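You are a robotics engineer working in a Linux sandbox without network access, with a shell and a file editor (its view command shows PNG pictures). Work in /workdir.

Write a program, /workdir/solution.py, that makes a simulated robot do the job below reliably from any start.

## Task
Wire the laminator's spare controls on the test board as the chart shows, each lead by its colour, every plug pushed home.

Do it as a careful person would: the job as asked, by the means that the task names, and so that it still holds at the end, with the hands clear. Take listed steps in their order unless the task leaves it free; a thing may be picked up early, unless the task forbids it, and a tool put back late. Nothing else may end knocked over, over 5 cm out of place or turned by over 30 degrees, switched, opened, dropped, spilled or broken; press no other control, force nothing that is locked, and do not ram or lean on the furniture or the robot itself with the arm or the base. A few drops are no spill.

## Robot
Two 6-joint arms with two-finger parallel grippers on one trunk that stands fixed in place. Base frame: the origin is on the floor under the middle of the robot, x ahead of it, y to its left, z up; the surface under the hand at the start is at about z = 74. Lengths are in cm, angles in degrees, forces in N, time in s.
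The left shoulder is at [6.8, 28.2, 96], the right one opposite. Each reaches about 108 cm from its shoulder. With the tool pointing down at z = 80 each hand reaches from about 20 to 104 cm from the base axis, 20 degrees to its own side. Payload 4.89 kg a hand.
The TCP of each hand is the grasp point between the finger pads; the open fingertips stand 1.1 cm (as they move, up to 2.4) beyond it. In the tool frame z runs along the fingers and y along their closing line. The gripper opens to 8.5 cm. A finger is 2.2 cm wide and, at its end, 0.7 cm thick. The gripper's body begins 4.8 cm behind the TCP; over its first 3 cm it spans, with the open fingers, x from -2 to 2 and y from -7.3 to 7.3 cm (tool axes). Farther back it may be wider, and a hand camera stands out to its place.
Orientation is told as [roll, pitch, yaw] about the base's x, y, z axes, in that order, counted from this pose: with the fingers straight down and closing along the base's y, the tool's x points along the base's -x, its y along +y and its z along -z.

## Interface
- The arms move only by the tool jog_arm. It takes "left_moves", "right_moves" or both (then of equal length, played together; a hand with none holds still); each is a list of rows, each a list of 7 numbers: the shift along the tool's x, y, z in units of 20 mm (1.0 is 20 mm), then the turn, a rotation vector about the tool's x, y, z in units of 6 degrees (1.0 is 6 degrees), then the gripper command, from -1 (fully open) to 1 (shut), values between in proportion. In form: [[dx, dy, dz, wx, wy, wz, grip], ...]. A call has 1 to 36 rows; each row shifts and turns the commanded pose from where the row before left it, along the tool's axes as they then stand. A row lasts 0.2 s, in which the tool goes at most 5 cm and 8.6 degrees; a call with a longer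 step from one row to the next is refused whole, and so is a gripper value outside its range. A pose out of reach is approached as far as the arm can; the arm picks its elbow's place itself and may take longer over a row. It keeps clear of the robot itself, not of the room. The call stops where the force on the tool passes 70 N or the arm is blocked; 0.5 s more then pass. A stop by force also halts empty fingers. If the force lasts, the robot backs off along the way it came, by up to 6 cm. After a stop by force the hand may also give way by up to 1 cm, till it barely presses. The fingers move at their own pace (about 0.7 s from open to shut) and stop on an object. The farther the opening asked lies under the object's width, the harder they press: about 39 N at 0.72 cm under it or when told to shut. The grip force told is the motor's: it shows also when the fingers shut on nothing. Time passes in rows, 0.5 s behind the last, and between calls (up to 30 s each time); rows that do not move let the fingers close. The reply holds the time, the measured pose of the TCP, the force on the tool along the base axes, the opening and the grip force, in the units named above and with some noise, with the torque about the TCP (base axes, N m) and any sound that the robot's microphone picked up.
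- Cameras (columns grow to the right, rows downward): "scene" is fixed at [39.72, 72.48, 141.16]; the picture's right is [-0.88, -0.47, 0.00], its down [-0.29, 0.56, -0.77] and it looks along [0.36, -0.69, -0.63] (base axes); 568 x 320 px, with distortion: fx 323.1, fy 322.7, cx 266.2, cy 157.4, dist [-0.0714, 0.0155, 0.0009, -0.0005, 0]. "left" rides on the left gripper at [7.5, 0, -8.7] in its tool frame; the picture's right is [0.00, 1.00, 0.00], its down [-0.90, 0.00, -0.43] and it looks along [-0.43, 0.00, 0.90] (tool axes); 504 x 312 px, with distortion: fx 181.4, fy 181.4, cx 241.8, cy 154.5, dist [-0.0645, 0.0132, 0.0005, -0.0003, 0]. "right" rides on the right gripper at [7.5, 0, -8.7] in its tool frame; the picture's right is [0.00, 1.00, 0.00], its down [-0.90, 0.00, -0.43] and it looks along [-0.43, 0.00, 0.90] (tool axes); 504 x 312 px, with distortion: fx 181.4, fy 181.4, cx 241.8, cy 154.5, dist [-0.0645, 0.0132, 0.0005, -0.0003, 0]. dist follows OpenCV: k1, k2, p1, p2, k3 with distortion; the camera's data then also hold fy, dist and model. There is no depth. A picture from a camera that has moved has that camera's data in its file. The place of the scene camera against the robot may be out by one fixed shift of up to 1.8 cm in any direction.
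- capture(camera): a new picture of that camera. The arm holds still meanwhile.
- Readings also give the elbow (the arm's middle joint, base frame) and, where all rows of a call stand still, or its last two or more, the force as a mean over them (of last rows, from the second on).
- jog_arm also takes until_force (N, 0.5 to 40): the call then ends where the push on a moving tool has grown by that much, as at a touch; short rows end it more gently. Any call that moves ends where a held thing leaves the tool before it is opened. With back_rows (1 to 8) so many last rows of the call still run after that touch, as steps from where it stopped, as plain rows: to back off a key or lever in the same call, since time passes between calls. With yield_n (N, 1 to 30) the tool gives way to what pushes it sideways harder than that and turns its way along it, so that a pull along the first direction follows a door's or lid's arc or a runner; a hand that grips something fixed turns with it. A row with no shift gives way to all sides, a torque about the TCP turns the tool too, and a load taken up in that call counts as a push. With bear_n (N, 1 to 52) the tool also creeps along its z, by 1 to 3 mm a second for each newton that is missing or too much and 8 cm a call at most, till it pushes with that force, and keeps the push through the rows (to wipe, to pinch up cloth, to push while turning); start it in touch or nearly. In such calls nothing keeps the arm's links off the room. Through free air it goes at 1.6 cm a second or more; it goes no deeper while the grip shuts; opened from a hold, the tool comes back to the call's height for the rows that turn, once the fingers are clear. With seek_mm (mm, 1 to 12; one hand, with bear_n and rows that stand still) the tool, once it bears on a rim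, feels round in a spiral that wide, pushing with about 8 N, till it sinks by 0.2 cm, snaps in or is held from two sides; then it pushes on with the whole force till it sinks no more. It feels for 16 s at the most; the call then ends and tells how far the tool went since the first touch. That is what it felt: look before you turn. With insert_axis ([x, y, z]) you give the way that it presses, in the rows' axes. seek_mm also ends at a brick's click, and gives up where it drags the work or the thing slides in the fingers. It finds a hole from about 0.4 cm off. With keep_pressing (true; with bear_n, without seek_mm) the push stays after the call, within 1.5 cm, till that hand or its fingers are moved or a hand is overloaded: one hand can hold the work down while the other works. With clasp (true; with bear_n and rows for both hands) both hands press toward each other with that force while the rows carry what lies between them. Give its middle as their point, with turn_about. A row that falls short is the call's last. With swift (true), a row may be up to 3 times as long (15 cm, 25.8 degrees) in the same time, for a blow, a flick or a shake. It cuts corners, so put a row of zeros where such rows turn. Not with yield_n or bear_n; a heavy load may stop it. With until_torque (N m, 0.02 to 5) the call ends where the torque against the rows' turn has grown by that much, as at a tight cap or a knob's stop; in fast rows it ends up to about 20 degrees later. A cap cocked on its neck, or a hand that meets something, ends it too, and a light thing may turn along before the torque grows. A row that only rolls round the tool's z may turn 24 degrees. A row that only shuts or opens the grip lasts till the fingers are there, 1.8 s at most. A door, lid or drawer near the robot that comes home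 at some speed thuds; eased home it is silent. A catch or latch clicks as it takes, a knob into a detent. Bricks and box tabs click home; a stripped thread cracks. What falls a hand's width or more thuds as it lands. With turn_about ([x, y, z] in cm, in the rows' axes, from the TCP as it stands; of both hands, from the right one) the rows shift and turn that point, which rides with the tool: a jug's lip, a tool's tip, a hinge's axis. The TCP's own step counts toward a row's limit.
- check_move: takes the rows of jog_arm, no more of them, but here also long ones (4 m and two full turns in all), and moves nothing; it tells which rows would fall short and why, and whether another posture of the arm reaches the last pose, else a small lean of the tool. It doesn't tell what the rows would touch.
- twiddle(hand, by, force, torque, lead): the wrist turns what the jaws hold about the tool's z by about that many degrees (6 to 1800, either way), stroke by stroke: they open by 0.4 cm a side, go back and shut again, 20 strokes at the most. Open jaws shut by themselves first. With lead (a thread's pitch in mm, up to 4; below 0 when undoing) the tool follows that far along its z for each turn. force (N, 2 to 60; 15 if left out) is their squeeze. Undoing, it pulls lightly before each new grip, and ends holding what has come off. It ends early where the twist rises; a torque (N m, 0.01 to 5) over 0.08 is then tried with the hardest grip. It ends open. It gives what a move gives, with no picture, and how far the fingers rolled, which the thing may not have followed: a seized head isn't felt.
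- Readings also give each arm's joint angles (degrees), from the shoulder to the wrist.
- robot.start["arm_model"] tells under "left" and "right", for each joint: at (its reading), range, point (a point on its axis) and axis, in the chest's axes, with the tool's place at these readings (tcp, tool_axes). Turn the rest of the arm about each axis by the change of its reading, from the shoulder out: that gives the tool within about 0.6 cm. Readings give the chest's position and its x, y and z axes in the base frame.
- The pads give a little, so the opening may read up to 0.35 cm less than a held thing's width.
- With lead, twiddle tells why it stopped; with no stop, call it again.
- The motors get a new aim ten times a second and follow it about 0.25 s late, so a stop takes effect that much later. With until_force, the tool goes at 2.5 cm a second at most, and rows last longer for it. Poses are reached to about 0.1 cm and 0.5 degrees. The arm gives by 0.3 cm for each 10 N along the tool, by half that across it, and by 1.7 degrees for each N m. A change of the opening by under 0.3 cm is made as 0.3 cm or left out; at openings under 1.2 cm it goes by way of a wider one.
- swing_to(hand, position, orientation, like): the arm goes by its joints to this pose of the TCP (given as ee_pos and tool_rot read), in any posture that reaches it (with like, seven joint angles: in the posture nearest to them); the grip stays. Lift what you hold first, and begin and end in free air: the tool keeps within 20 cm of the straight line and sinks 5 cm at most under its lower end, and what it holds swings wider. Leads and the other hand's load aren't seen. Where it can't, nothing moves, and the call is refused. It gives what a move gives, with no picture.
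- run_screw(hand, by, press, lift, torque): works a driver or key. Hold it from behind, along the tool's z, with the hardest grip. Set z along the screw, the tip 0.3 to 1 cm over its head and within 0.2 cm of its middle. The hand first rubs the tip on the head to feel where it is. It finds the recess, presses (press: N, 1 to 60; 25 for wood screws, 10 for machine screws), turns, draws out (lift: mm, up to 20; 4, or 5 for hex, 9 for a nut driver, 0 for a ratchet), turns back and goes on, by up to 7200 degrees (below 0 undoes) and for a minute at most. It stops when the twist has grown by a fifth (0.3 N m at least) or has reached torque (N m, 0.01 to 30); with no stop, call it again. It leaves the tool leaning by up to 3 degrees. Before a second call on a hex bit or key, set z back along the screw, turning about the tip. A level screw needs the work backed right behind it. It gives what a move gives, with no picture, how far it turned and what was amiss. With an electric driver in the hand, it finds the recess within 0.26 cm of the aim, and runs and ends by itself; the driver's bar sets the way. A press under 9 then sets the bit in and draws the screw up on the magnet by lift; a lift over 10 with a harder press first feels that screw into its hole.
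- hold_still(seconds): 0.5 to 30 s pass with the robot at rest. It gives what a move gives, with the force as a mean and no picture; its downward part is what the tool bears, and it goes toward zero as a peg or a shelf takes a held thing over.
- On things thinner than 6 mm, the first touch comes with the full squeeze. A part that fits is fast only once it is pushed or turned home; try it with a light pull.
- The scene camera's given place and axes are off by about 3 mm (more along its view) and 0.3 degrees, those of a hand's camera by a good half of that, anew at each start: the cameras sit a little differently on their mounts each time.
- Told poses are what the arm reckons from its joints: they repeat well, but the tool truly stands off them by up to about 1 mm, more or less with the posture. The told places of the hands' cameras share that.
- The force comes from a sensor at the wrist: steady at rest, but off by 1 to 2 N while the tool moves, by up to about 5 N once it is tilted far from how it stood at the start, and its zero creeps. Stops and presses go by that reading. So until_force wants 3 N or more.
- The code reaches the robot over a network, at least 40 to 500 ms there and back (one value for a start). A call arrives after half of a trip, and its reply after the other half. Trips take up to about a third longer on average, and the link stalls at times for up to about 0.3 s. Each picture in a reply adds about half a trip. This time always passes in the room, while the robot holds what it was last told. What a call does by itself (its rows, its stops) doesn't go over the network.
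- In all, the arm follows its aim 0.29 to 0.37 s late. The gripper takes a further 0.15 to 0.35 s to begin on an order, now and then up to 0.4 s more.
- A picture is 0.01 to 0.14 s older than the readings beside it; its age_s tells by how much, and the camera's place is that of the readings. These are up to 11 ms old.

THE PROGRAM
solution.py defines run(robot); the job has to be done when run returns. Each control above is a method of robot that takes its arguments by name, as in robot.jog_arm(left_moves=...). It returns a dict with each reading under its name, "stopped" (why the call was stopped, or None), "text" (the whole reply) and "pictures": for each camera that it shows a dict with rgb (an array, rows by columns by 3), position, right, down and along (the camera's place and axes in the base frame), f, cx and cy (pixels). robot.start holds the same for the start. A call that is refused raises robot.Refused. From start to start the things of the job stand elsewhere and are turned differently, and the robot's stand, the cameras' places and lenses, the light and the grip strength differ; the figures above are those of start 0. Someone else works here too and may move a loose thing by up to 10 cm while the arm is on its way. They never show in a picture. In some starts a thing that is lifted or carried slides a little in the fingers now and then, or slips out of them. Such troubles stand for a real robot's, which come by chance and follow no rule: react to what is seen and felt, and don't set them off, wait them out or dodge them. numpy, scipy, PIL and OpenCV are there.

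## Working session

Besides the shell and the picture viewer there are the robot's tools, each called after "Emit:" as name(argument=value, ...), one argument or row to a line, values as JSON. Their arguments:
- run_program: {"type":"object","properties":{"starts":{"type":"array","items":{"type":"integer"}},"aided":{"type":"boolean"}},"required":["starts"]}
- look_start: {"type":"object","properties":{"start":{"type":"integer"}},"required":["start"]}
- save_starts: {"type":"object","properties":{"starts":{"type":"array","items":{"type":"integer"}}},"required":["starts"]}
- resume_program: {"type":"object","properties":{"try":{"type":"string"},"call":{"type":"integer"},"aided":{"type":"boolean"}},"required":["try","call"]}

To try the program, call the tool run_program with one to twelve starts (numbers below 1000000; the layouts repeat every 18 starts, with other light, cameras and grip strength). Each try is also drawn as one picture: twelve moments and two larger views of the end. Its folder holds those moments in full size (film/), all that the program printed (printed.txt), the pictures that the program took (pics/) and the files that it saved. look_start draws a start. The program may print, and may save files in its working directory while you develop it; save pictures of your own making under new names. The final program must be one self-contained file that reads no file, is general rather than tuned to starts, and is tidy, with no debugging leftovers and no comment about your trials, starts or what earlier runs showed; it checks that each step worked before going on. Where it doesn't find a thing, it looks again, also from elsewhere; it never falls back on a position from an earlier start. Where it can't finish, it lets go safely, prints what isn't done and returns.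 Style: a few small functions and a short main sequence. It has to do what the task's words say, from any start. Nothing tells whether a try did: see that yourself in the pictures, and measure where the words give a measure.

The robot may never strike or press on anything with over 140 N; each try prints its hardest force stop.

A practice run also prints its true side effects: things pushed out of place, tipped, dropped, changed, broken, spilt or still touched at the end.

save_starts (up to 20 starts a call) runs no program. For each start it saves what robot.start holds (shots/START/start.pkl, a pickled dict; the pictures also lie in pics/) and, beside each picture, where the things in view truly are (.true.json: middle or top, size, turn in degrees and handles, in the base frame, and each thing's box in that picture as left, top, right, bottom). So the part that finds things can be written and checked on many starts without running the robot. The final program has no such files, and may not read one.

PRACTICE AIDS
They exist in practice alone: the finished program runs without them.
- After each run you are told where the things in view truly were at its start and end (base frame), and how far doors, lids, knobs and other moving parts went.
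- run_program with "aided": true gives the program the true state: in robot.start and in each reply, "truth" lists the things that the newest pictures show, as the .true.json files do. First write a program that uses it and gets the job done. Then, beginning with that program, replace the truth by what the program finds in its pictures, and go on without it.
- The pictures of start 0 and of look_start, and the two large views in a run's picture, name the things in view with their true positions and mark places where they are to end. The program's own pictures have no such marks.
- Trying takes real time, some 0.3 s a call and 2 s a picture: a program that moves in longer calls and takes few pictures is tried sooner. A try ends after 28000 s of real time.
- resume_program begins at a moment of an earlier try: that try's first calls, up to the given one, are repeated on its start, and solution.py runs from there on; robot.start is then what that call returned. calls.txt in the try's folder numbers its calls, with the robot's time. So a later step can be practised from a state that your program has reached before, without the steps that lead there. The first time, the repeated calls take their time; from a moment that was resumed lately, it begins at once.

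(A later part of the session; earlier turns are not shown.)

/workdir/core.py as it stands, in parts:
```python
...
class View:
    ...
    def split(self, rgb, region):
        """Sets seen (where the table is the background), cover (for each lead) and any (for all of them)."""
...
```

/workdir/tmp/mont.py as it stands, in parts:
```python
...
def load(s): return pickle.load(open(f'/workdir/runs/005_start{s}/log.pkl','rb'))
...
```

View /workdir/tmp/a.png

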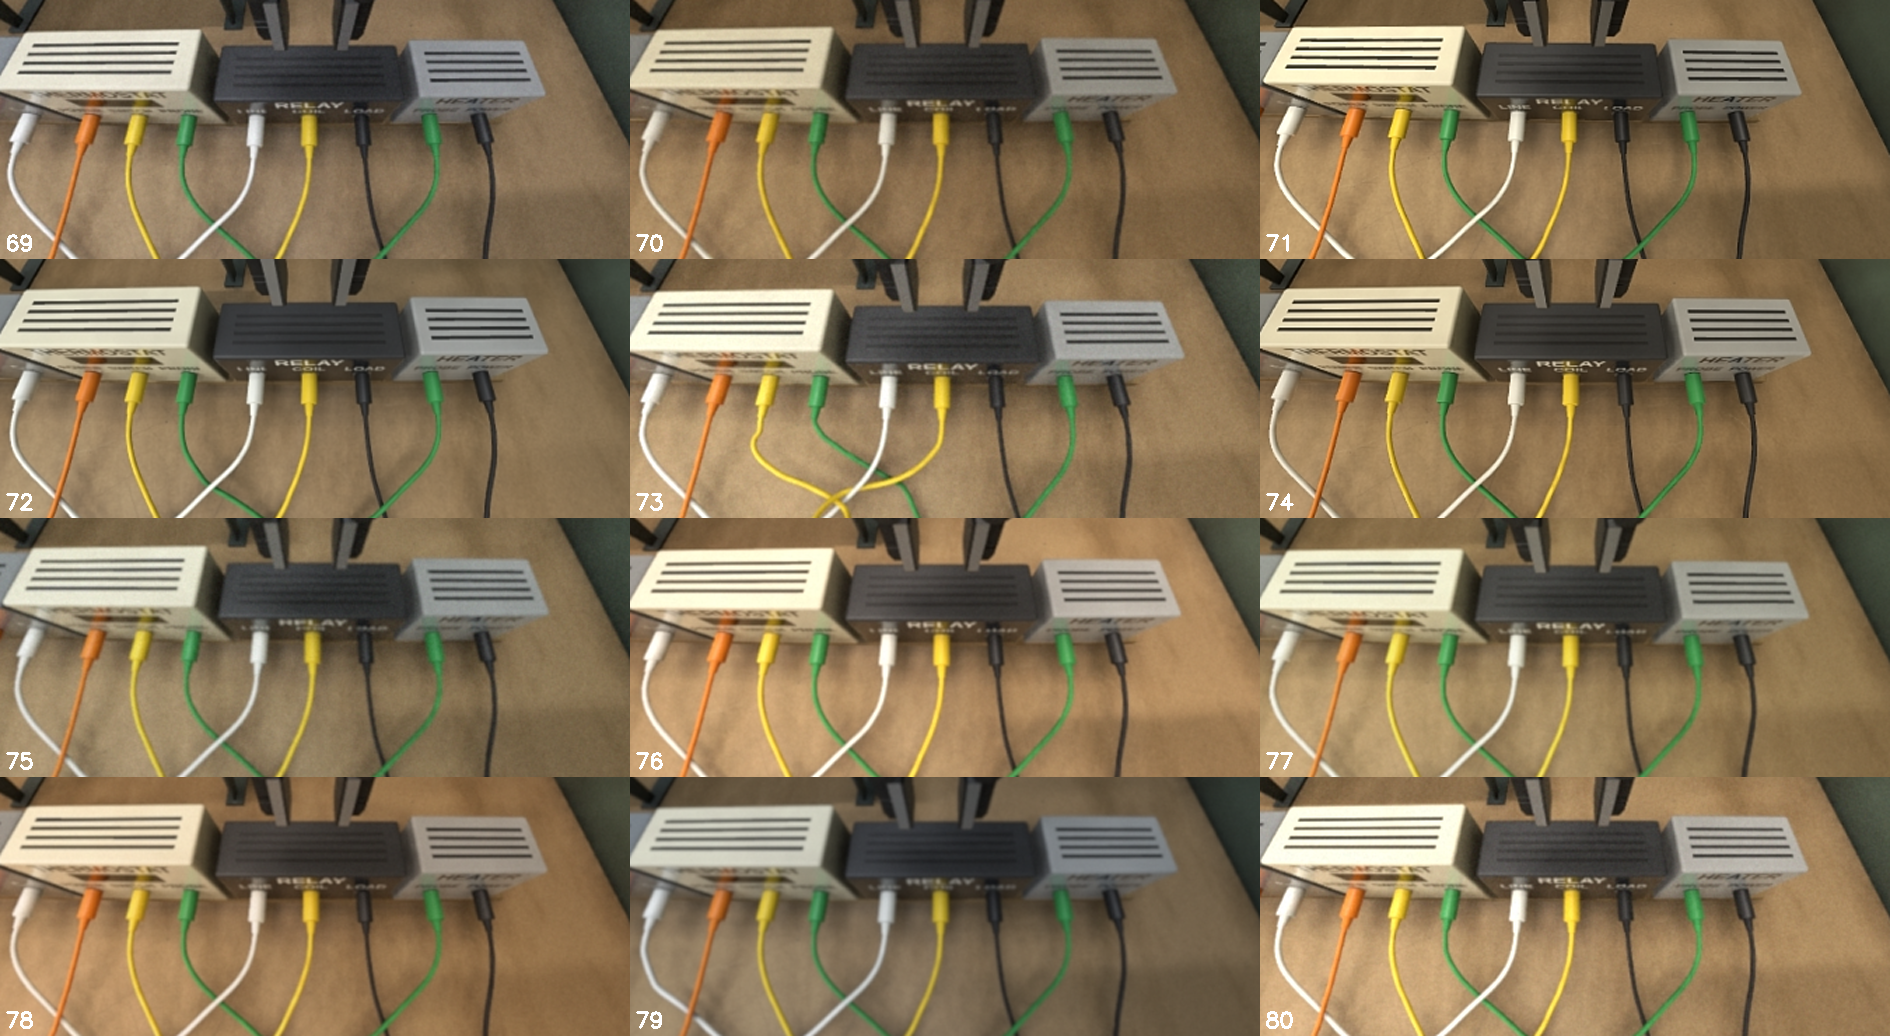

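View /workdir/runs/020_start73/film.png

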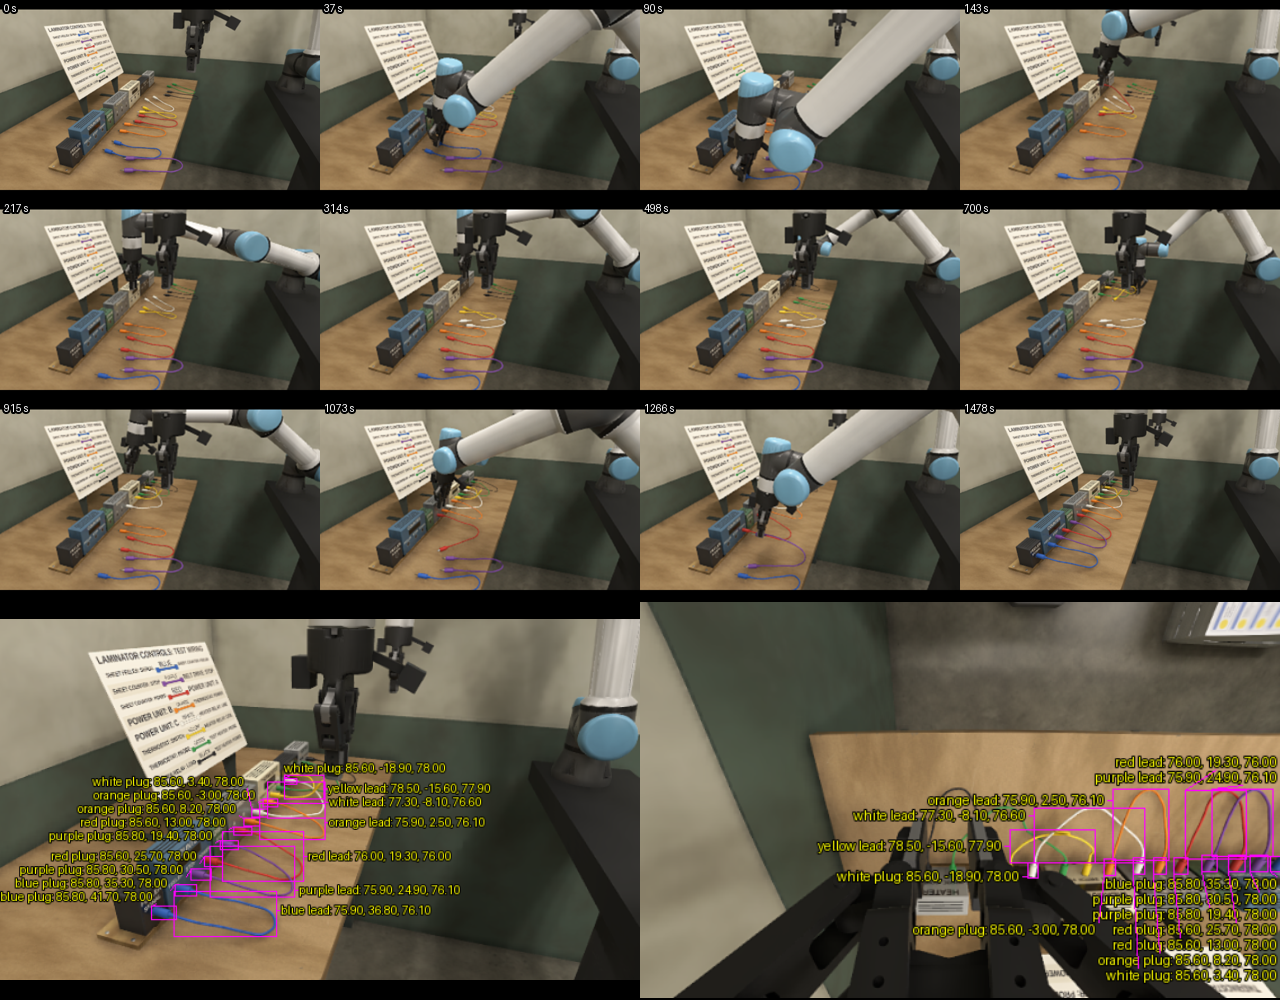

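Emit:
run_program(
  starts=[81,82,83,84,85,86,91,99,100,102,103,104],
)

```text
start 81: the program ran to its end; ended at 2211 s after 935 calls; force stops 0; side effects: none; picture: runs/021_start81/film.png
truly, at the start (base frame, cm): blue lead middle [67.7, 33.0, 74.4]; blue plug middle [78.3, 31.3, 74.7], turned -112.0 degrees; blue plug middle [76.4, 26.7, 74.7], turned -111.0 degrees; purple lead middle [67.3, 39.6, 74.4]; purple plug middle [77.0, 44.1, 74.7], turned -81.0 degrees; purple plug middle [77.9, 38.5, 74.7], turned -81.0 degrees; red lead middle [69.1, 10.8, 74.4]; red plug middle [79.5, 8.7, 74.7], turned -117.0 degrees; red plug middle [76.7, 3.8, 74.7], turned -116.0 degrees; orange lead middle [67.8, 10.9, 74.5]; orange plug middle [74.2, 18.8, 74.7], turned -55.0 degrees; orange plug middle [76.8, 15.9, 74.7], turned -51.0 degrees; white lead middle [69.3, -10.6, 74.3]; white plug middle [79.5, -13.1, 74.7], turned -119.0 degrees; white plug middle [76.8, -18.0, 74.7], turned -120.0 degrees; yellow lead middle [63.7, -0.4, 74.3]
truly, at the end (base frame, cm): blue lead middle [75.7, 38.4, 76.0]; blue plug middle [85.9, 41.7, 78.0], turned -90.0 degrees; blue plug middle [85.9, 35.3, 78.0], turned -90.0 degrees; purple lead middle [76.1, 24.3, 76.8]; purple plug middle [85.9, 30.5, 78.0], turned -89.0 degrees; purple plug middle [85.8, 19.3, 78.0], turned -90.0 degrees; red lead middle [76.0, 19.3, 76.0]; red plug middle [85.6, 25.7, 78.0], turned -90.0 degrees; red plug middle [85.6, 13.0, 78.0], turned -90.0 degrees; orange lead middle [76.1, 2.5, 76.4]; orange plug middle [85.6, -3.0, 78.0], turned 90.0 degrees; orange plug middle [85.6, 8.2, 78.0], turned 90.0 degrees; white lead middle [77.3, -7.9, 76.4]; white plug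 middle [85.6, 3.4, 78.0], turned -90.0 degrees; white plug middle [85.6, -19.0, 78.0], turned -91.0 degrees; yellow lead middle [76.4, -15.8, 76.0]

start 82: the program ran to its end; ended at 2143 s after 894 calls; force stops 0; side effects: none; picture: runs/021_start82/film.png
truly, at the start (base frame, cm): blue lead middle [70.0, 31.5, 74.3]; blue plug middle [80.6, 33.0, 74.7], turned -97.0 degrees; blue plug middle [79.9, 27.5, 74.7], turned -97.0 degrees; purple lead middle [61.4, 38.0, 74.2]; purple plug middle [71.0, 42.8, 74.7], turned -78.0 degrees; purple plug middle [72.1, 37.4, 74.7], turned -78.0 degrees; red lead middle [66.5, 4.8, 74.6]; red plug middle [74.6, 9.9, 74.8], turned 132.0 degrees; red plug middle [76.6, 5.8, 74.7], turned 90.0 degrees; orange lead middle [68.3, 15.5, 74.3]; orange plug middle [77.8, 19.9, 74.7], turned -81.0 degrees; orange plug middle [78.7, 14.3, 74.7], turned -81.0 degrees; white lead middle [59.8, -17.8, 74.1]; white plug middle [68.2, -11.5, 74.7], turned -69.0 degrees; white plug middle [70.3, -16.7, 74.7], turned -69.0 degrees; yellow lead middle [69.9, -3.6, 74.3]
truly, at the end (base frame, cm): blue lead middle [75.6, 38.5, 76.1]; blue plug middle [85.9, 41.7, 78.0], turned -90.0 degrees; blue plug middle [85.7, 35.3, 78.0], turned -90.0 degrees; purple lead middle [75.9, 24.8, 76.3]; purple plug middle [85.9, 30.5, 78.0], turned -90.0 degrees; purple plug middle [85.9, 19.3, 78.0], turned -90.0 degrees; red lead middle [76.2, 19.5, 76.3]; red plug middle [85.6, 12.9, 78.0], turned 91.0 degrees; red plug middle [85.6, 25.7, 78.0], turned 90.0 degrees; orange lead middle [75.9, 2.5, 76.0]; orange plug middle [85.6, 8.2, 78.0], turned -90.0 degrees; orange plug middle [85.6, -3.0, 78.0], turned -90.0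 degrees; white lead middle [77.3, -7.8, 76.3]; white plug middle [85.6, 3.4, 77.9], turned -90.0 degrees; white plug middle [85.6, -19.0, 78.0], turned -91.0 degrees; yellow lead middle [76.4, -15.8, 76.0]

start 83: the program ran to its end; ended at 1435 s after 699 calls; force stops 0; side effects: none; picture: runs/021_start83/film.png
truly, at the start (base frame, cm): blue lead middle [66.5, 27.4, 74.3]; blue plug middle [77.0, 29.4, 74.7], turned -94.0 degrees; blue plug middle [76.6, 23.8, 74.7], turned -94.0 degrees; purple lead middle [64.3, 37.9, 74.3]; purple plug middle [73.8, 42.8, 74.7], turned -78.0 degrees; purple plug middle [75.0, 37.3, 74.7], turned -78.0 degrees; red lead middle [66.2, 9.3, 74.4]; red plug middle [76.6, 8.8, 74.7], turned -106.0 degrees; red plug middle [75.2, 4.0, 74.7], turned -107.0 degrees; orange lead middle [64.7, 16.2, 74.3]; orange plug middle [74.9, 19.5, 74.7], turned -87.0 degrees; orange plug middle [74.5, 14.5, 74.7], turned -80.0 degrees; white lead middle [63.9, -13.2, 74.3]; white plug middle [74.4, -12.8, 74.7], turned -103.0 degrees; white plug middle [73.1, -18.2, 74.7], turned -103.0 degrees; yellow lead middle [71.5, -8.8, 74.3]
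truly, at the end (base frame, cm): blue lead middle [75.7, 38.4, 76.1]; blue plug middle [85.9, 41.7, 78.0], turned -90.0 degrees; blue plug middle [85.9, 35.3, 78.0], turned -90.0 degrees; purple lead middle [75.9, 24.8, 76.1]; purple plug middle [85.9, 30.5, 78.0], turned -90.0 degrees; purple plug middle [85.8, 19.3, 78.0], turned -90.0 degrees; red lead middle [76.0, 19.3, 76.0]; red plug middle [85.6, 25.7, 78.0], turned -90.0 degrees; red plug middle [85.6, 13.0, 78.0], turned -90.0 degrees; orange lead middle [75.9, 2.5, 76.1]; orange plug middle [85.6, 8.1, 78.0], turned -90.0 degrees; orange plug middle [85.6, -3.0, 78.0], turned -90.0 degrees; white lead middle [77.3, -7.8, 76.4]; white plug middle [85.6, 3.4, 78.0], turned -90.0 degrees; white plug middle [85.6, -19.0, 78.0], turned -91.0 degrees; yellow lead middle [76.5, -15.0, 76.1]

start 84: the program ran to its end; ended at 1568 s after 713 calls; force stops 0; side effects: none; picture: runs/021_start84/film.png
truly, at the start (base frame, cm): blue lead middle [72.4, 35.3, 74.3]; blue plug middle [82.4, 31.3, 74.7], turned -127.0 degrees; blue plug middle [79.0, 26.8, 74.7], turned -127.0 degrees; purple lead middle [63.4, 38.9, 74.3]; purple plug middle [74.0, 40.4, 74.7], turned -98.0 degrees; purple plug middle [73.3, 35.0, 74.7], turned -96.0 degrees; red lead middle [70.1, 8.2, 74.6]; red plug middle [80.5, 9.7, 74.7], turned -94.0 degrees; red plug middle [79.9, 4.2, 74.7], turned -100.0 degrees; orange lead middle [69.9, 11.5, 74.3]; orange plug middle [77.3, 18.7, 74.7], turned -61.0 degrees; orange plug middle [80.2, 14.0, 74.7], turned -62.0 degrees; white lead middle [64.9, -18.9, 74.3]; white plug middle [73.6, -12.9, 74.7], turned -71.0 degrees; white plug middle [75.4, -18.1,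 74.7], turned -71.0 degrees; yellow lead middle [69.9, 1.6, 74.5]
truly, at the end (base frame, cm): blue lead middle [75.7, 38.4, 76.0]; blue plug middle [85.9, 41.7, 78.0], turned -90.0 degrees; blue plug middle [85.9, 35.3, 78.0], turned -90.0 degrees; purple lead middle [75.9, 24.8, 76.1]; purple plug middle [85.8, 30.5, 78.0], turned -90.0 degrees; purple plug middle [85.8, 19.3, 78.0], turned -90.0 degrees; red lead middle [76.0, 19.3, 76.0]; red plug middle [85.6, 25.7, 78.0], turned -90.0 degrees; red plug middle [85.6, 13.0, 78.0], turned -90.0 degrees; orange lead middle [75.9, 2.6, 76.0]; orange plug middle [85.6, 8.2, 78.0], turned -90.0 degrees; orange plug middle [85.6, -3.0, 78.0], turned -90.0 degrees; white lead middle [77.4, -7.2, 76.4]; white plug middle [85.6, 3.4, 78.0], turned -90.0 degrees; white plug middle [85.6, -19.0, 78.0], turned -91.0 degrees; yellow lead middle [76.4, -15.8, 76.0]

start 85: the program ran to its end; ended at 1499 s after 765 calls; force stops 0; side effects: none; picture: runs/021_start85/film.png
truly, at the start (base frame, cm): blue lead middle [62.8, 26.8, 74.3]; blue plug middle [73.2, 29.8, 74.7], turned -89.0 degrees; blue plug middle [73.3, 24.2, 74.7], turned -89.0 degrees; purple lead middle [71.7, 46.3, 74.3]; purple plug middle [82.2, 44.7, 74.7], turned -114.0 degrees; purple plug middle [80.0, 39.6, 74.7], turned -114.0 degrees; red lead middle [70.6, -0.2, 74.4]; red plug middle [77.8, 7.5, 74.7], turned -59.0 degrees; red plug middle [80.7, 2.7, 74.7], turned -58.0 degrees; orange lead middle [69.5, 15.3, 74.3]; orange plug middle [79.5, 18.5, 74.7], turned -88.0 degrees; orange plug middle [79.7, 12.9, 74.7], turned -88.0 degrees; white lead middle [64.3, -17.2, 74.3]; white plug middle [74.0, -13.1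, 74.7], turned -82.0 degrees; white plug middle [74.7, -18.6, 74.7], turned -82.0 degrees; yellow lead middle [69.2, -4.9, 74.4]
truly, at the end (base frame, cm): blue lead middle [75.7, 38.3, 76.1]; blue plug middle [85.9, 41.7, 78.0], turned -90.0 degrees; blue plug middle [85.9, 35.3, 78.0], turned -90.0 degrees; purple lead middle [75.9, 24.8, 76.1]; purple plug middle [85.9, 30.5, 78.0], turned -90.0 degrees; purple plug middle [85.9, 19.3, 78.0], turned -90.0 degrees; red lead middle [76.0, 19.2, 76.0]; red plug middle [85.6, 25.7, 78.0], turned -90.0 degrees; red plug middle [85.6, 13.0, 77.9], turned -90.0 degrees; orange lead middle [75.9, 2.5, 76.1]; orange plug middle [85.6, 8.2, 78.0], turned -90.0 degrees; orange plug middle [85.6, -3.0, 78.0], turned -90.0 degrees; white lead middle [77.4, -7.8, 76.4]; white plug middle [85.6, 3.4, 78.0], turned -90.0 degrees; white plug middle [85.6, -19.0, 78.0], turned -90.0 degrees; yellow lead middle [76.5, -15.3, 76.1]

start 86: the program ran to its end; ended at 1362 s after 672 calls; force stops 0; side effects: none; picture: runs/021_start86/film.png
truly, at the start (base frame, cm): blue lead middle [61.5, 24.8, 74.2]; blue plug middle [70.5, 30.6, 74.7], turned -72.0 degrees; blue plug middle [72.2, 25.3, 74.7], turned -72.0 degrees; purple lead middle [69.3, 36.9, 74.3]; purple plug middle [78.1, 42.9, 74.7], turned -71.0 degrees; purple plug middle [80.0, 37.6, 74.7], turned -71.0 degrees; red lead middle [71.9, 6.8, 74.3]; red plug middle [82.1, 9.7, 74.7], turned -90.0 degrees; red plug middle [81.8, 4.1, 74.7], turned -89.0 degrees; orange lead middle [64.0, 7.6, 74.4]; orange plug middle [73.9, 11.1, 74.7], turned -84.0 degrees; orange plug middle [74.2, 5.9, 74.7], turned -86.0 degrees; white lead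 middle [65.5, -13.1, 74.3]; white plug middle [76.0, -14.1, 74.7], turned -111.0 degrees; white plug middle [74.0, -19.3, 74.7], turned -111.0 degrees; yellow lead middle [71.3, -4.1, 74.3]
truly, at the end (base frame, cm): blue lead middle [75.7, 38.4, 76.1]; blue plug middle [85.9, 41.7, 78.0], turned -90.0 degrees; blue plug middle [85.9, 35.3, 78.0], turned -90.0 degrees; purple lead middle [75.9, 24.9, 76.1]; purple plug middle [85.9, 30.5, 78.0], turned -90.0 degrees; purple plug middle [85.9, 19.3, 78.0], turned -90.0 degrees; red lead middle [76.0, 19.4, 76.0]; red plug middle [85.6, 25.7, 78.0], turned -90.0 degrees; red plug middle [85.6, 13.0, 78.0], turned -90.0 degrees; orange lead middle [75.9, 2.5, 76.1]; orange plug middle [85.6, 8.2, 78.0], turned -90.0 degrees; orange plug middle [85.6, -3.0, 78.0], turned -90.0 degrees; white lead middle [77.3, -7.8, 76.4]; white plug middle [85.6, 3.4, 78.0], turned -90.0 degrees; white plug middle [85.6, -18.9, 78.0], turned -91.0 degrees; yellow lead middle [76.4, -15.8, 76.1]

start 91: the program ran to its end; ended at 1604 s after 739 calls; force stops 0; side effects: none; picture: runs/021_start91/film.png
truly, at the start (base frame, cm): blue lead middle [70.4, 29.6, 74.3]; blue plug middle [81.0, 33.0, 74.7], turned -97.0 degrees; blue plug middle [80.3, 27.4, 74.7], turned -97.0 degrees; purple lead middle [61.9, 33.4, 74.3]; purple plug middle [70.8, 39.4, 74.7], turned -71.0 degrees; purple plug middle [72.6, 34.1, 74.7], turned -71.0 degrees; red lead middle [68.6, 7.0, 74.3]; red plug middle [78.6, 10.3, 74.7], turned -87.0 degrees; red plug middle [78.9, 4.7, 74.7], turned -87.0 degrees; orange lead middle [71.7, 15.8, 74.3]; orange plug middle [81.4, 19.5, 74.7], turned -84.0 degrees; orange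 plug middle [82.0, 14.0, 74.7], turned -84.0 degrees; white lead middle [72.5, -9.8, 74.3]; white plug middle [82.5, -13.5, 74.7], turned -124.0 degrees; white plug middle [79.1, -17.9, 74.7], turned -126.0 degrees; yellow lead middle [70.4, -0.3, 74.6]
truly, at the end (base frame, cm): blue lead middle [76.0, 36.8, 76.1]; blue plug middle [85.9, 41.7, 78.0], turned -90.0 degrees; blue plug middle [85.9, 35.3, 78.0], turned -90.0 degrees; purple lead middle [75.9, 24.8, 76.1]; purple plug middle [85.9, 30.5, 78.0], turned -90.0 degrees; purple plug middle [85.9, 19.3, 78.0], turned -90.0 degrees; red lead middle [76.0, 19.3, 76.0]; red plug middle [85.6, 25.7, 78.0], turned -90.0 degrees; red plug middle [85.6, 13.0, 78.0], turned -90.0 degrees; orange lead middle [75.9, 2.4, 76.2]; orange plug middle [85.6, 8.2, 78.0], turned -90.0 degrees; orange plug middle [85.6, -3.0, 78.0], turned -90.0 degrees; white lead middle [77.3, -8.6, 77.2]; white plug middle [85.6, 3.3, 78.0], turned -90.0 degrees; white plug middle [85.6, -19.0, 78.0], turned -91.0 degrees; yellow lead middle [78.4, -15.5, 77.4]

start 99: the program ran to its end; ended at 1671 s after 808 calls; force stops 0; side effects: none; picture: runs/021_start99/film.png
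truly, at the start (base frame, cm): blue lead middle [67.7, 33.0, 74.4]; blue plug middle [78.3, 31.3, 74.7], turned -112.0 degrees; blue plug middle [76.4, 26.7, 74.7], turned -111.0 degrees; purple lead middle [67.3, 39.6, 74.4]; purple plug middle [77.0, 44.1, 74.7], turned -81.0 degrees; purple plug middle [77.9, 38.5, 74.7], turned -81.0 degrees; red lead middle [69.1, 10.8, 74.4]; red plug middle [79.5, 8.7, 74.7], turned -117.0 degrees; red plug middle [76.7, 3.8, 74.7], turned -116.0 degrees; orange lead middle [67.8, 10.9, 74.5]; orange plug middle [74.2, 18.8, 74.7], turned -55.0 degrees; orange plug middle [76.8, 15.9, 74.7], turned -51.0 degrees; white lead middle [69.3, -10.6, 74.3]; white plug middle [79.5, -13.1, 74.7], turned -119.0 degrees; white plug middle [76.8, -18.0, 74.7], turned -120.0 degrees; yellow lead middle [63.7, -0.4, 74.3]
truly, at the end (base frame, cm): blue lead middle [75.7, 38.4, 76.0]; blue plug middle [85.9, 41.7, 78.0], turned -90.0 degrees; blue plug middle [85.9, 35.3, 78.0], turned -90.0 degrees; purple lead middle [76.7, 24.9, 76.9]; purple plug middle [85.8, 19.3, 78.0], turned -89.0 degrees; purple plug middle [85.9, 30.5, 78.0], turned -91.0 degrees; red lead middle [76.0, 19.4, 76.0]; red plug middle [85.6, 25.7, 77.9], turned -90.0 degrees; red plug middle [85.6, 13.0, 78.0], turned -90.0 degrees; orange lead middle [76.0, 2.5, 76.1]; orange plug middle [85.6, 8.2, 78.0], turned -90.0 degrees; orange plug middle [85.6, -3.0, 78.0], turned -90.0 degrees; white lead middle [77.4, -7.7, 76.4]; white plug middle [85.6, 3.4, 78.0], turned -90.0 degrees; white plug middle [85.6, -19.0, 78.0], turned -91.0 degrees; yellow lead middle [76.4, -15.8, 76.0]

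start 100: the program ran to its end; ended at 1361 s after 694 calls; force stops 0; side effects: none; picture: runs/021_start100/film.png
truly, at the start (base frame, cm): blue lead middle [69.9, 31.5, 74.3]; blue plug middle [80.6, 33.1, 74.7], turned -97.0 degrees; blue plug middle [79.9, 27.5, 74.7], turned -97.0 degrees; purple lead middle [61.4, 38.0, 74.2]; purple plug middle [70.9, 42.9, 74.7], turned -78.0 degrees; purple plug middle [72.1, 37.4, 74.7], turned -78.0 degrees; red lead middle [66.5, 4.9, 74.6]; red plug middle [74.6, 9.9, 74.8], turned 132.0 degrees; red plug middle [76.6, 5.8, 74.7], turned 90.0 degrees; orange lead middle [68.3, 15.5, 74.3]; orange plug middle [77.8, 19.9, 74.7], turned -81.0 degrees; orange plug middle [78.7, 14.4, 74.7], turned -81.0 degrees; white lead middle [59.8, -17.8, 74.1]; white plug middle [68.2, -11.5, 74.7], turned -69.0 degrees; white plug middle [70.3, -16.7, 74.7], turned -69.0 degrees; yellow lead middle [69.9, -3.6, 74.3]
truly, at the end (base frame, cm): blue lead middle [75.7, 38.4, 76.1]; blue plug middle [85.8, 41.7, 78.0], turned -90.0 degrees; blue plug middle [85.8, 35.3, 78.0], turned -90.0 degrees; purple lead middle [75.9, 24.8, 76.3]; purple plug middle [85.8, 30.5, 78.0], turned -90.0 degrees; purple plug middle [85.8, 19.4, 78.0], turned -90.0 degrees; red lead middle [76.2, 19.5, 76.3]; red plug middle [85.6, 13.0, 77.9], turned 91.0 degrees; red plug middle [85.6, 25.7, 78.0], turned 90.0 degrees; orange lead middle [75.9, 2.5, 76.1]; orange plug middle [85.6, 8.2, 78.0], turned -90.0 degrees; orange plug middle [85.6, -3.0, 78.0], turned -90.0 degrees; white lead middle [77.3, -7.8, 76.4]; white plug middle [85.6, 3.4, 78.0], turned -90.0 degrees; white plug middle [85.6, -18.9, 78.0],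 turned -91.0 degrees; yellow lead middle [76.4, -15.8, 76.0]

start 102: the program ran to its end; ended at 1286 s after 691 calls; force stops 0; side effects: none; picture: runs/021_start102/film.png
truly, at the start (base frame, cm): blue lead middle [72.4, 35.3, 74.3]; blue plug middle [82.4, 31.3, 74.7], turned -127.0 degrees; blue plug middle [79.0, 26.8, 74.7], turned -127.0 degrees; purple lead middle [63.4, 38.9, 74.3]; purple plug middle [74.0, 40.4, 74.7], turned -98.0 degrees; purple plug middle [73.3, 35.0, 74.7], turned -96.0 degrees; red lead middle [70.1, 8.2, 74.6]; red plug middle [80.5, 9.7, 74.7], turned -94.0 degrees; red plug middle [79.9, 4.2, 74.7], turned -100.0 degrees; orange lead middle [69.9, 11.5, 74.3]; orange plug middle [77.3, 18.7, 74.7], turned -61.0 degrees; orange plug middle [80.2, 14.0, 74.7], turned -62.0 degrees; white lead middle [64.9, -18.9, 74.3]; white plug middle [73.6, -12.9, 74.7], turned -71.0 degrees; white plug middle [75.4, -18.1, 74.7], turned -71.0 degrees; yellow lead middle [69.9, 1.6, 74.5]
truly, at the end (base frame, cm): blue lead middle [75.7, 38.4, 76.0]; blue plug middle [85.9, 41.7, 78.0], turned -90.0 degrees; blue plug middle [85.9, 35.3, 78.0], turned -90.0 degrees; purple lead middle [75.9, 24.8, 76.1]; purple plug middle [85.9, 30.5, 78.0], turned -90.0 degrees; purple plug middle [85.9, 19.3, 78.0], turned -90.0 degrees; red lead middle [76.0, 19.3, 76.0]; red plug middle [85.6, 25.7, 78.0], turned -90.0 degrees; red plug middle [85.6, 13.0, 78.0], turned -90.0 degrees; orange lead middle [75.9, 2.5, 76.1]; orange plug middle [85.6, 8.2, 78.0], turned -90.0 degrees; orange plug middle [85.6, -3.0, 78.0], turned -90.0 degrees; white lead middle [77.3, -7.9, 76.4]; white plug middle [85.6, 3.4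, 78.0], turned -90.0 degrees; white plug middle [85.6, -19.0, 78.0], turned -90.0 degrees; yellow lead middle [76.4, -15.9, 76.1]

start 103: the program ran to its end; ended at 1586 s after 710 calls; force stops 0; side effects: none; picture: runs/021_start103/film.png
truly, at the start (base frame, cm): blue lead middle [62.8, 26.9, 74.3]; blue plug middle [73.2, 29.8, 74.7], turned -89.0 degrees; blue plug middle [73.3, 24.3, 74.7], turned -89.0 degrees; purple lead middle [71.6, 46.3, 74.3]; purple plug middle [82.2, 44.8, 74.7], turned -114.0 degrees; purple plug middle [80.0, 39.6, 74.7], turned -114.0 degrees; red lead middle [70.6, -0.2, 74.4]; red plug middle [77.8, 7.5, 74.7], turned -59.0 degrees; red plug middle [80.7, 2.8, 74.7], turned -58.0 degrees; orange lead middle [69.5, 15.3, 74.3]; orange plug middle [79.5, 18.5, 74.7], turned -88.0 degrees; orange plug middle [79.7, 12.9, 74.7], turned -88.0 degrees; white lead middle [64.3, -17.2, 74.3]; white plug middle [74.0, -13.0, 74.7], turned -82.0 degrees; white plug middle [74.7, -18.6, 74.7], turned -82.0 degrees; yellow lead middle [69.2, -4.8, 74.4]
truly, at the end (base frame, cm): blue lead middle [75.7, 38.5, 76.1]; blue plug middle [85.8, 41.7, 78.0], turned -90.0 degrees; blue plug middle [85.8, 35.3, 78.0], turned -90.0 degrees; purple lead middle [75.9, 24.9, 76.1]; purple plug middle [85.8, 30.5, 78.0], turned -90.0 degrees; purple plug middle [85.8, 19.4, 78.0], turned -90.0 degrees; red lead middle [76.0, 19.2, 76.0]; red plug middle [85.6, 25.7, 78.0], turned -90.0 degrees; red plug middle [85.6, 13.0, 78.0], turned -90.0 degrees; orange lead middle [75.9, 2.5, 76.1]; orange plug middle [85.6, 8.2, 78.0], turned -90.0 degrees; orange plug middle [85.6, -3.0, 78.0], turned -90.0 degrees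; white lead middle [77.3, -7.8, 76.4]; white plug middle [85.6, 3.4, 78.0], turned -90.0 degrees; white plug middle [85.6, -18.9, 78.0], turned -91.0 degrees; yellow lead middle [76.4, -15.8, 76.1]

start 104: the program ran to its end; ended at 1719 s after 735 calls; force stops 0; side effects: none; picture: runs/021_start104/film.png
truly, at the start (base frame, cm): blue lead middle [61.5, 24.8, 74.2]; blue plug middle [70.5, 30.6, 74.7], turned -72.0 degrees; blue plug middle [72.2, 25.3, 74.7], turned -72.0 degrees; purple lead middle [69.3, 36.9, 74.3]; purple plug middle [78.1, 42.9, 74.7], turned -71.0 degrees; purple plug middle [80.0, 37.6, 74.7], turned -71.0 degrees; red lead middle [71.9, 6.8, 74.3]; red plug middle [82.1, 9.7, 74.7], turned -90.0 degrees; red plug middle [81.8, 4.1, 74.7], turned -89.0 degrees; orange lead middle [64.0, 7.6, 74.4]; orange plug middle [73.9, 11.1, 74.7], turned -84.0 degrees; orange plug middle [74.2, 5.9, 74.7], turned -86.0 degrees; white lead middle [65.5, -13.1, 74.3]; white plug middle [76.0, -14.1, 74.7], turned -111.0 degrees; white plug middle [74.0, -19.3, 74.7], turned -111.0 degrees; yellow lead middle [71.3, -4.1, 74.3]
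truly, at the end (base frame, cm): blue lead middle [75.7, 38.4, 76.1]; blue plug middle [85.9, 41.7, 78.0], turned -90.0 degrees; blue plug middle [85.9, 35.3, 78.0], turned -90.0 degrees; purple lead middle [75.9, 24.8, 76.1]; purple plug middle [85.9, 30.5, 78.0], turned -90.0 degrees; purple plug middle [85.9, 19.3, 78.0], turned -90.0 degrees; red lead middle [76.0, 19.3, 76.0]; red plug middle [85.6, 25.7, 78.0], turned -90.0 degrees; red plug middle [85.6, 13.0, 78.0], turned -90.0 degrees; orange lead middle [75.9, 2.5, 76.1]; orange plug middle [85.6, 8.2, 78.0], turned -90.0 degrees; orange plug middle [85.6, -3.0, 78.0], turned -90.0 degrees; white lead middle [77.3, -7.7, 76.4]; white plug middle [85.6, 3.3, 78.0], turned -90.0 degrees; white plug middle [85.6, -19.0, 78.0], turned -91.0 degrees; yellow lead middle [76.4, -15.8, 76.1]
```

```bash
cd /workdir && cat runs/021_start*/printed.txt | wc -c && ls runs/021_start82 && python - <<'E'
import glob,cv2,numpy as np,json
def last(s,side,y):
    fs=[f for f in sorted(glob.glob(f'runs/021_start{s}/pics/*_{side}.png'),key=lambda f:int(f.split('/')[-1].split('_')[0]))][-8:]
    ys=[json.load(open(f[:-4]+'.json'))['position'][1] for f in fs]
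    return cv2.imread(fs[int(np.argmin(np.abs(np.array(ys)-y)))])[::-1,::-1]
ims=[]
for s in (81,82,83,84,85,86,91,99,100,102,103,104):
    im=cv2.resize(np.ascontiguousarray(last(s,'right',-23.8)[105:290,40:490]),None,fx=1.4,fy=1.4,interpolation=cv2.INTER_CUBIC)
    cv2.putText(im,str(s),(5,250),0,0.7,(255,255,255),2); ims.append(im)
cv2.imwrite('tmp/a.png',np.vstack([np.hstack(ims[k:k+3]) for k in range(0,12,3)]))
ims=[]
for s in (82,100,83):
    im=cv2.resize(np.ascontiguousarray(last(s,'left',35.3)[150:230,180:330]),None,fx=6,fy=4,interpolation=cv2.INTER_CUBIC)
    cv2.putText(im,str(s),(5,300),0,0.7,(255,255,255),2); ims.append(im)
cv2.imwrite('tmp/b.png',np.vstack(ims))
E
tail -150 runs/021_start82/calls.txt | awk '{printf "%s:%s%s ", $1,$2,substr($4,1,1)}'
```

```text
0
calls.txt
film
film.png
pics
printed.txt
solution.py
745:1818.8j 746:1821.9j 747:1828.2j 748:1830.1j 749:1830.6c 750:1833.5j 751:1833.9c 752:1835.9j 753:1836.3c 754:1839.4j 755:1839.9c 756:1842.8j 757:1843.2c 758:1845.3j 759:1845.7c 760:1850.0j 761:1850.4c 762:1853.6j 763:1854.0c 764:1856.7j 765:1857.1c 766:1859.0j 767:1862.5j 768:1864.9j 769:1866.9j 770:1868.7j 771:1872.2j 772:1881.8j 773:1884.2j 774:1885.5j 775:1888.5j 776:1893.3j 777:1895.0j 778:1898.1j 779:1904.4j 780:1906.3j 781:1906.7c 782:1908.7j 783:1909.2c 784:1911.1j 785:1911.5c 786:1916.0j 787:1916.5c 788:1918.9j 789:1919.4c 790:1921.2j 791:1921.6c 792:1924.4j 793:1927.9j 794:1930.5j 795:1932.2j 796:1934.1j 797:1937.4j 798:1943.8j 799:1946.3j 800:1947.6j 801:1950.6j 802:1954.7j 803:1956.4j 804:1959.3j 805:1965.7j 806:1967.4j 807:1967.8c 808:1970.0j 809:1970.4c 810:1972.5j 811:1972.9c 812:1975.5j 813:1976.0c 814:1978.1j 815:1978.6c 816:1980.5j 817:1980.9c 818:1982.7j 819:1986.3j 820:1988.6j 821:1990.3j 822:1992.2j 823:1995.6j 824:2002.2j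 825:2004.6j 826:2006.0j 827:2009.1j 828:2011.2j 829:2014.1j 830:2020.4j 831:2023.1j 832:2023.5c 833:2025.5j 834:2025.9c 835:2027.9j 836:2028.3c 837:2031.9j 838:2032.3c 839:2035.4j 840:2035.9c 841:2038.6j 842:2039.0c 843:2041.7j 844:2045.2j 845:2047.7j 846:2049.4j 847:2051.3j 848:2054.8j 849:2060.5j 850:2063.2j 851:2064.5j 852:2067.4j 853:2071.4j 854:2073.1j 855:2076.0j 856:2082.3j 857:2083.7j 858:2086.2j 859:2090.1j 860:2090.5c 861:2092.4j 862:2092.8c 863:2094.6j 864:2095.0c 865:2097.2j 866:2097.6c 867:2099.3j 868:2099.8c 869:2101.9j 870:2102.3c 871:2104.4j 872:2104.8c 873:2106.6j 874:2107.0c 875:2108.6j 876:2111.3j 877:2114.0j 878:2114.4c 879:2117.5j 880:2117.9c 881:2120.3j 882:2120.8c 883:2124.3j 884:2124.7c 885:2127.7j 886:2128.2c 887:2130.6j 888:2131.0c 889:2133.1j 890:2133.5c 891:2135.9j 892:2136.3c 893:2138.0j 894:2142.5j 
```

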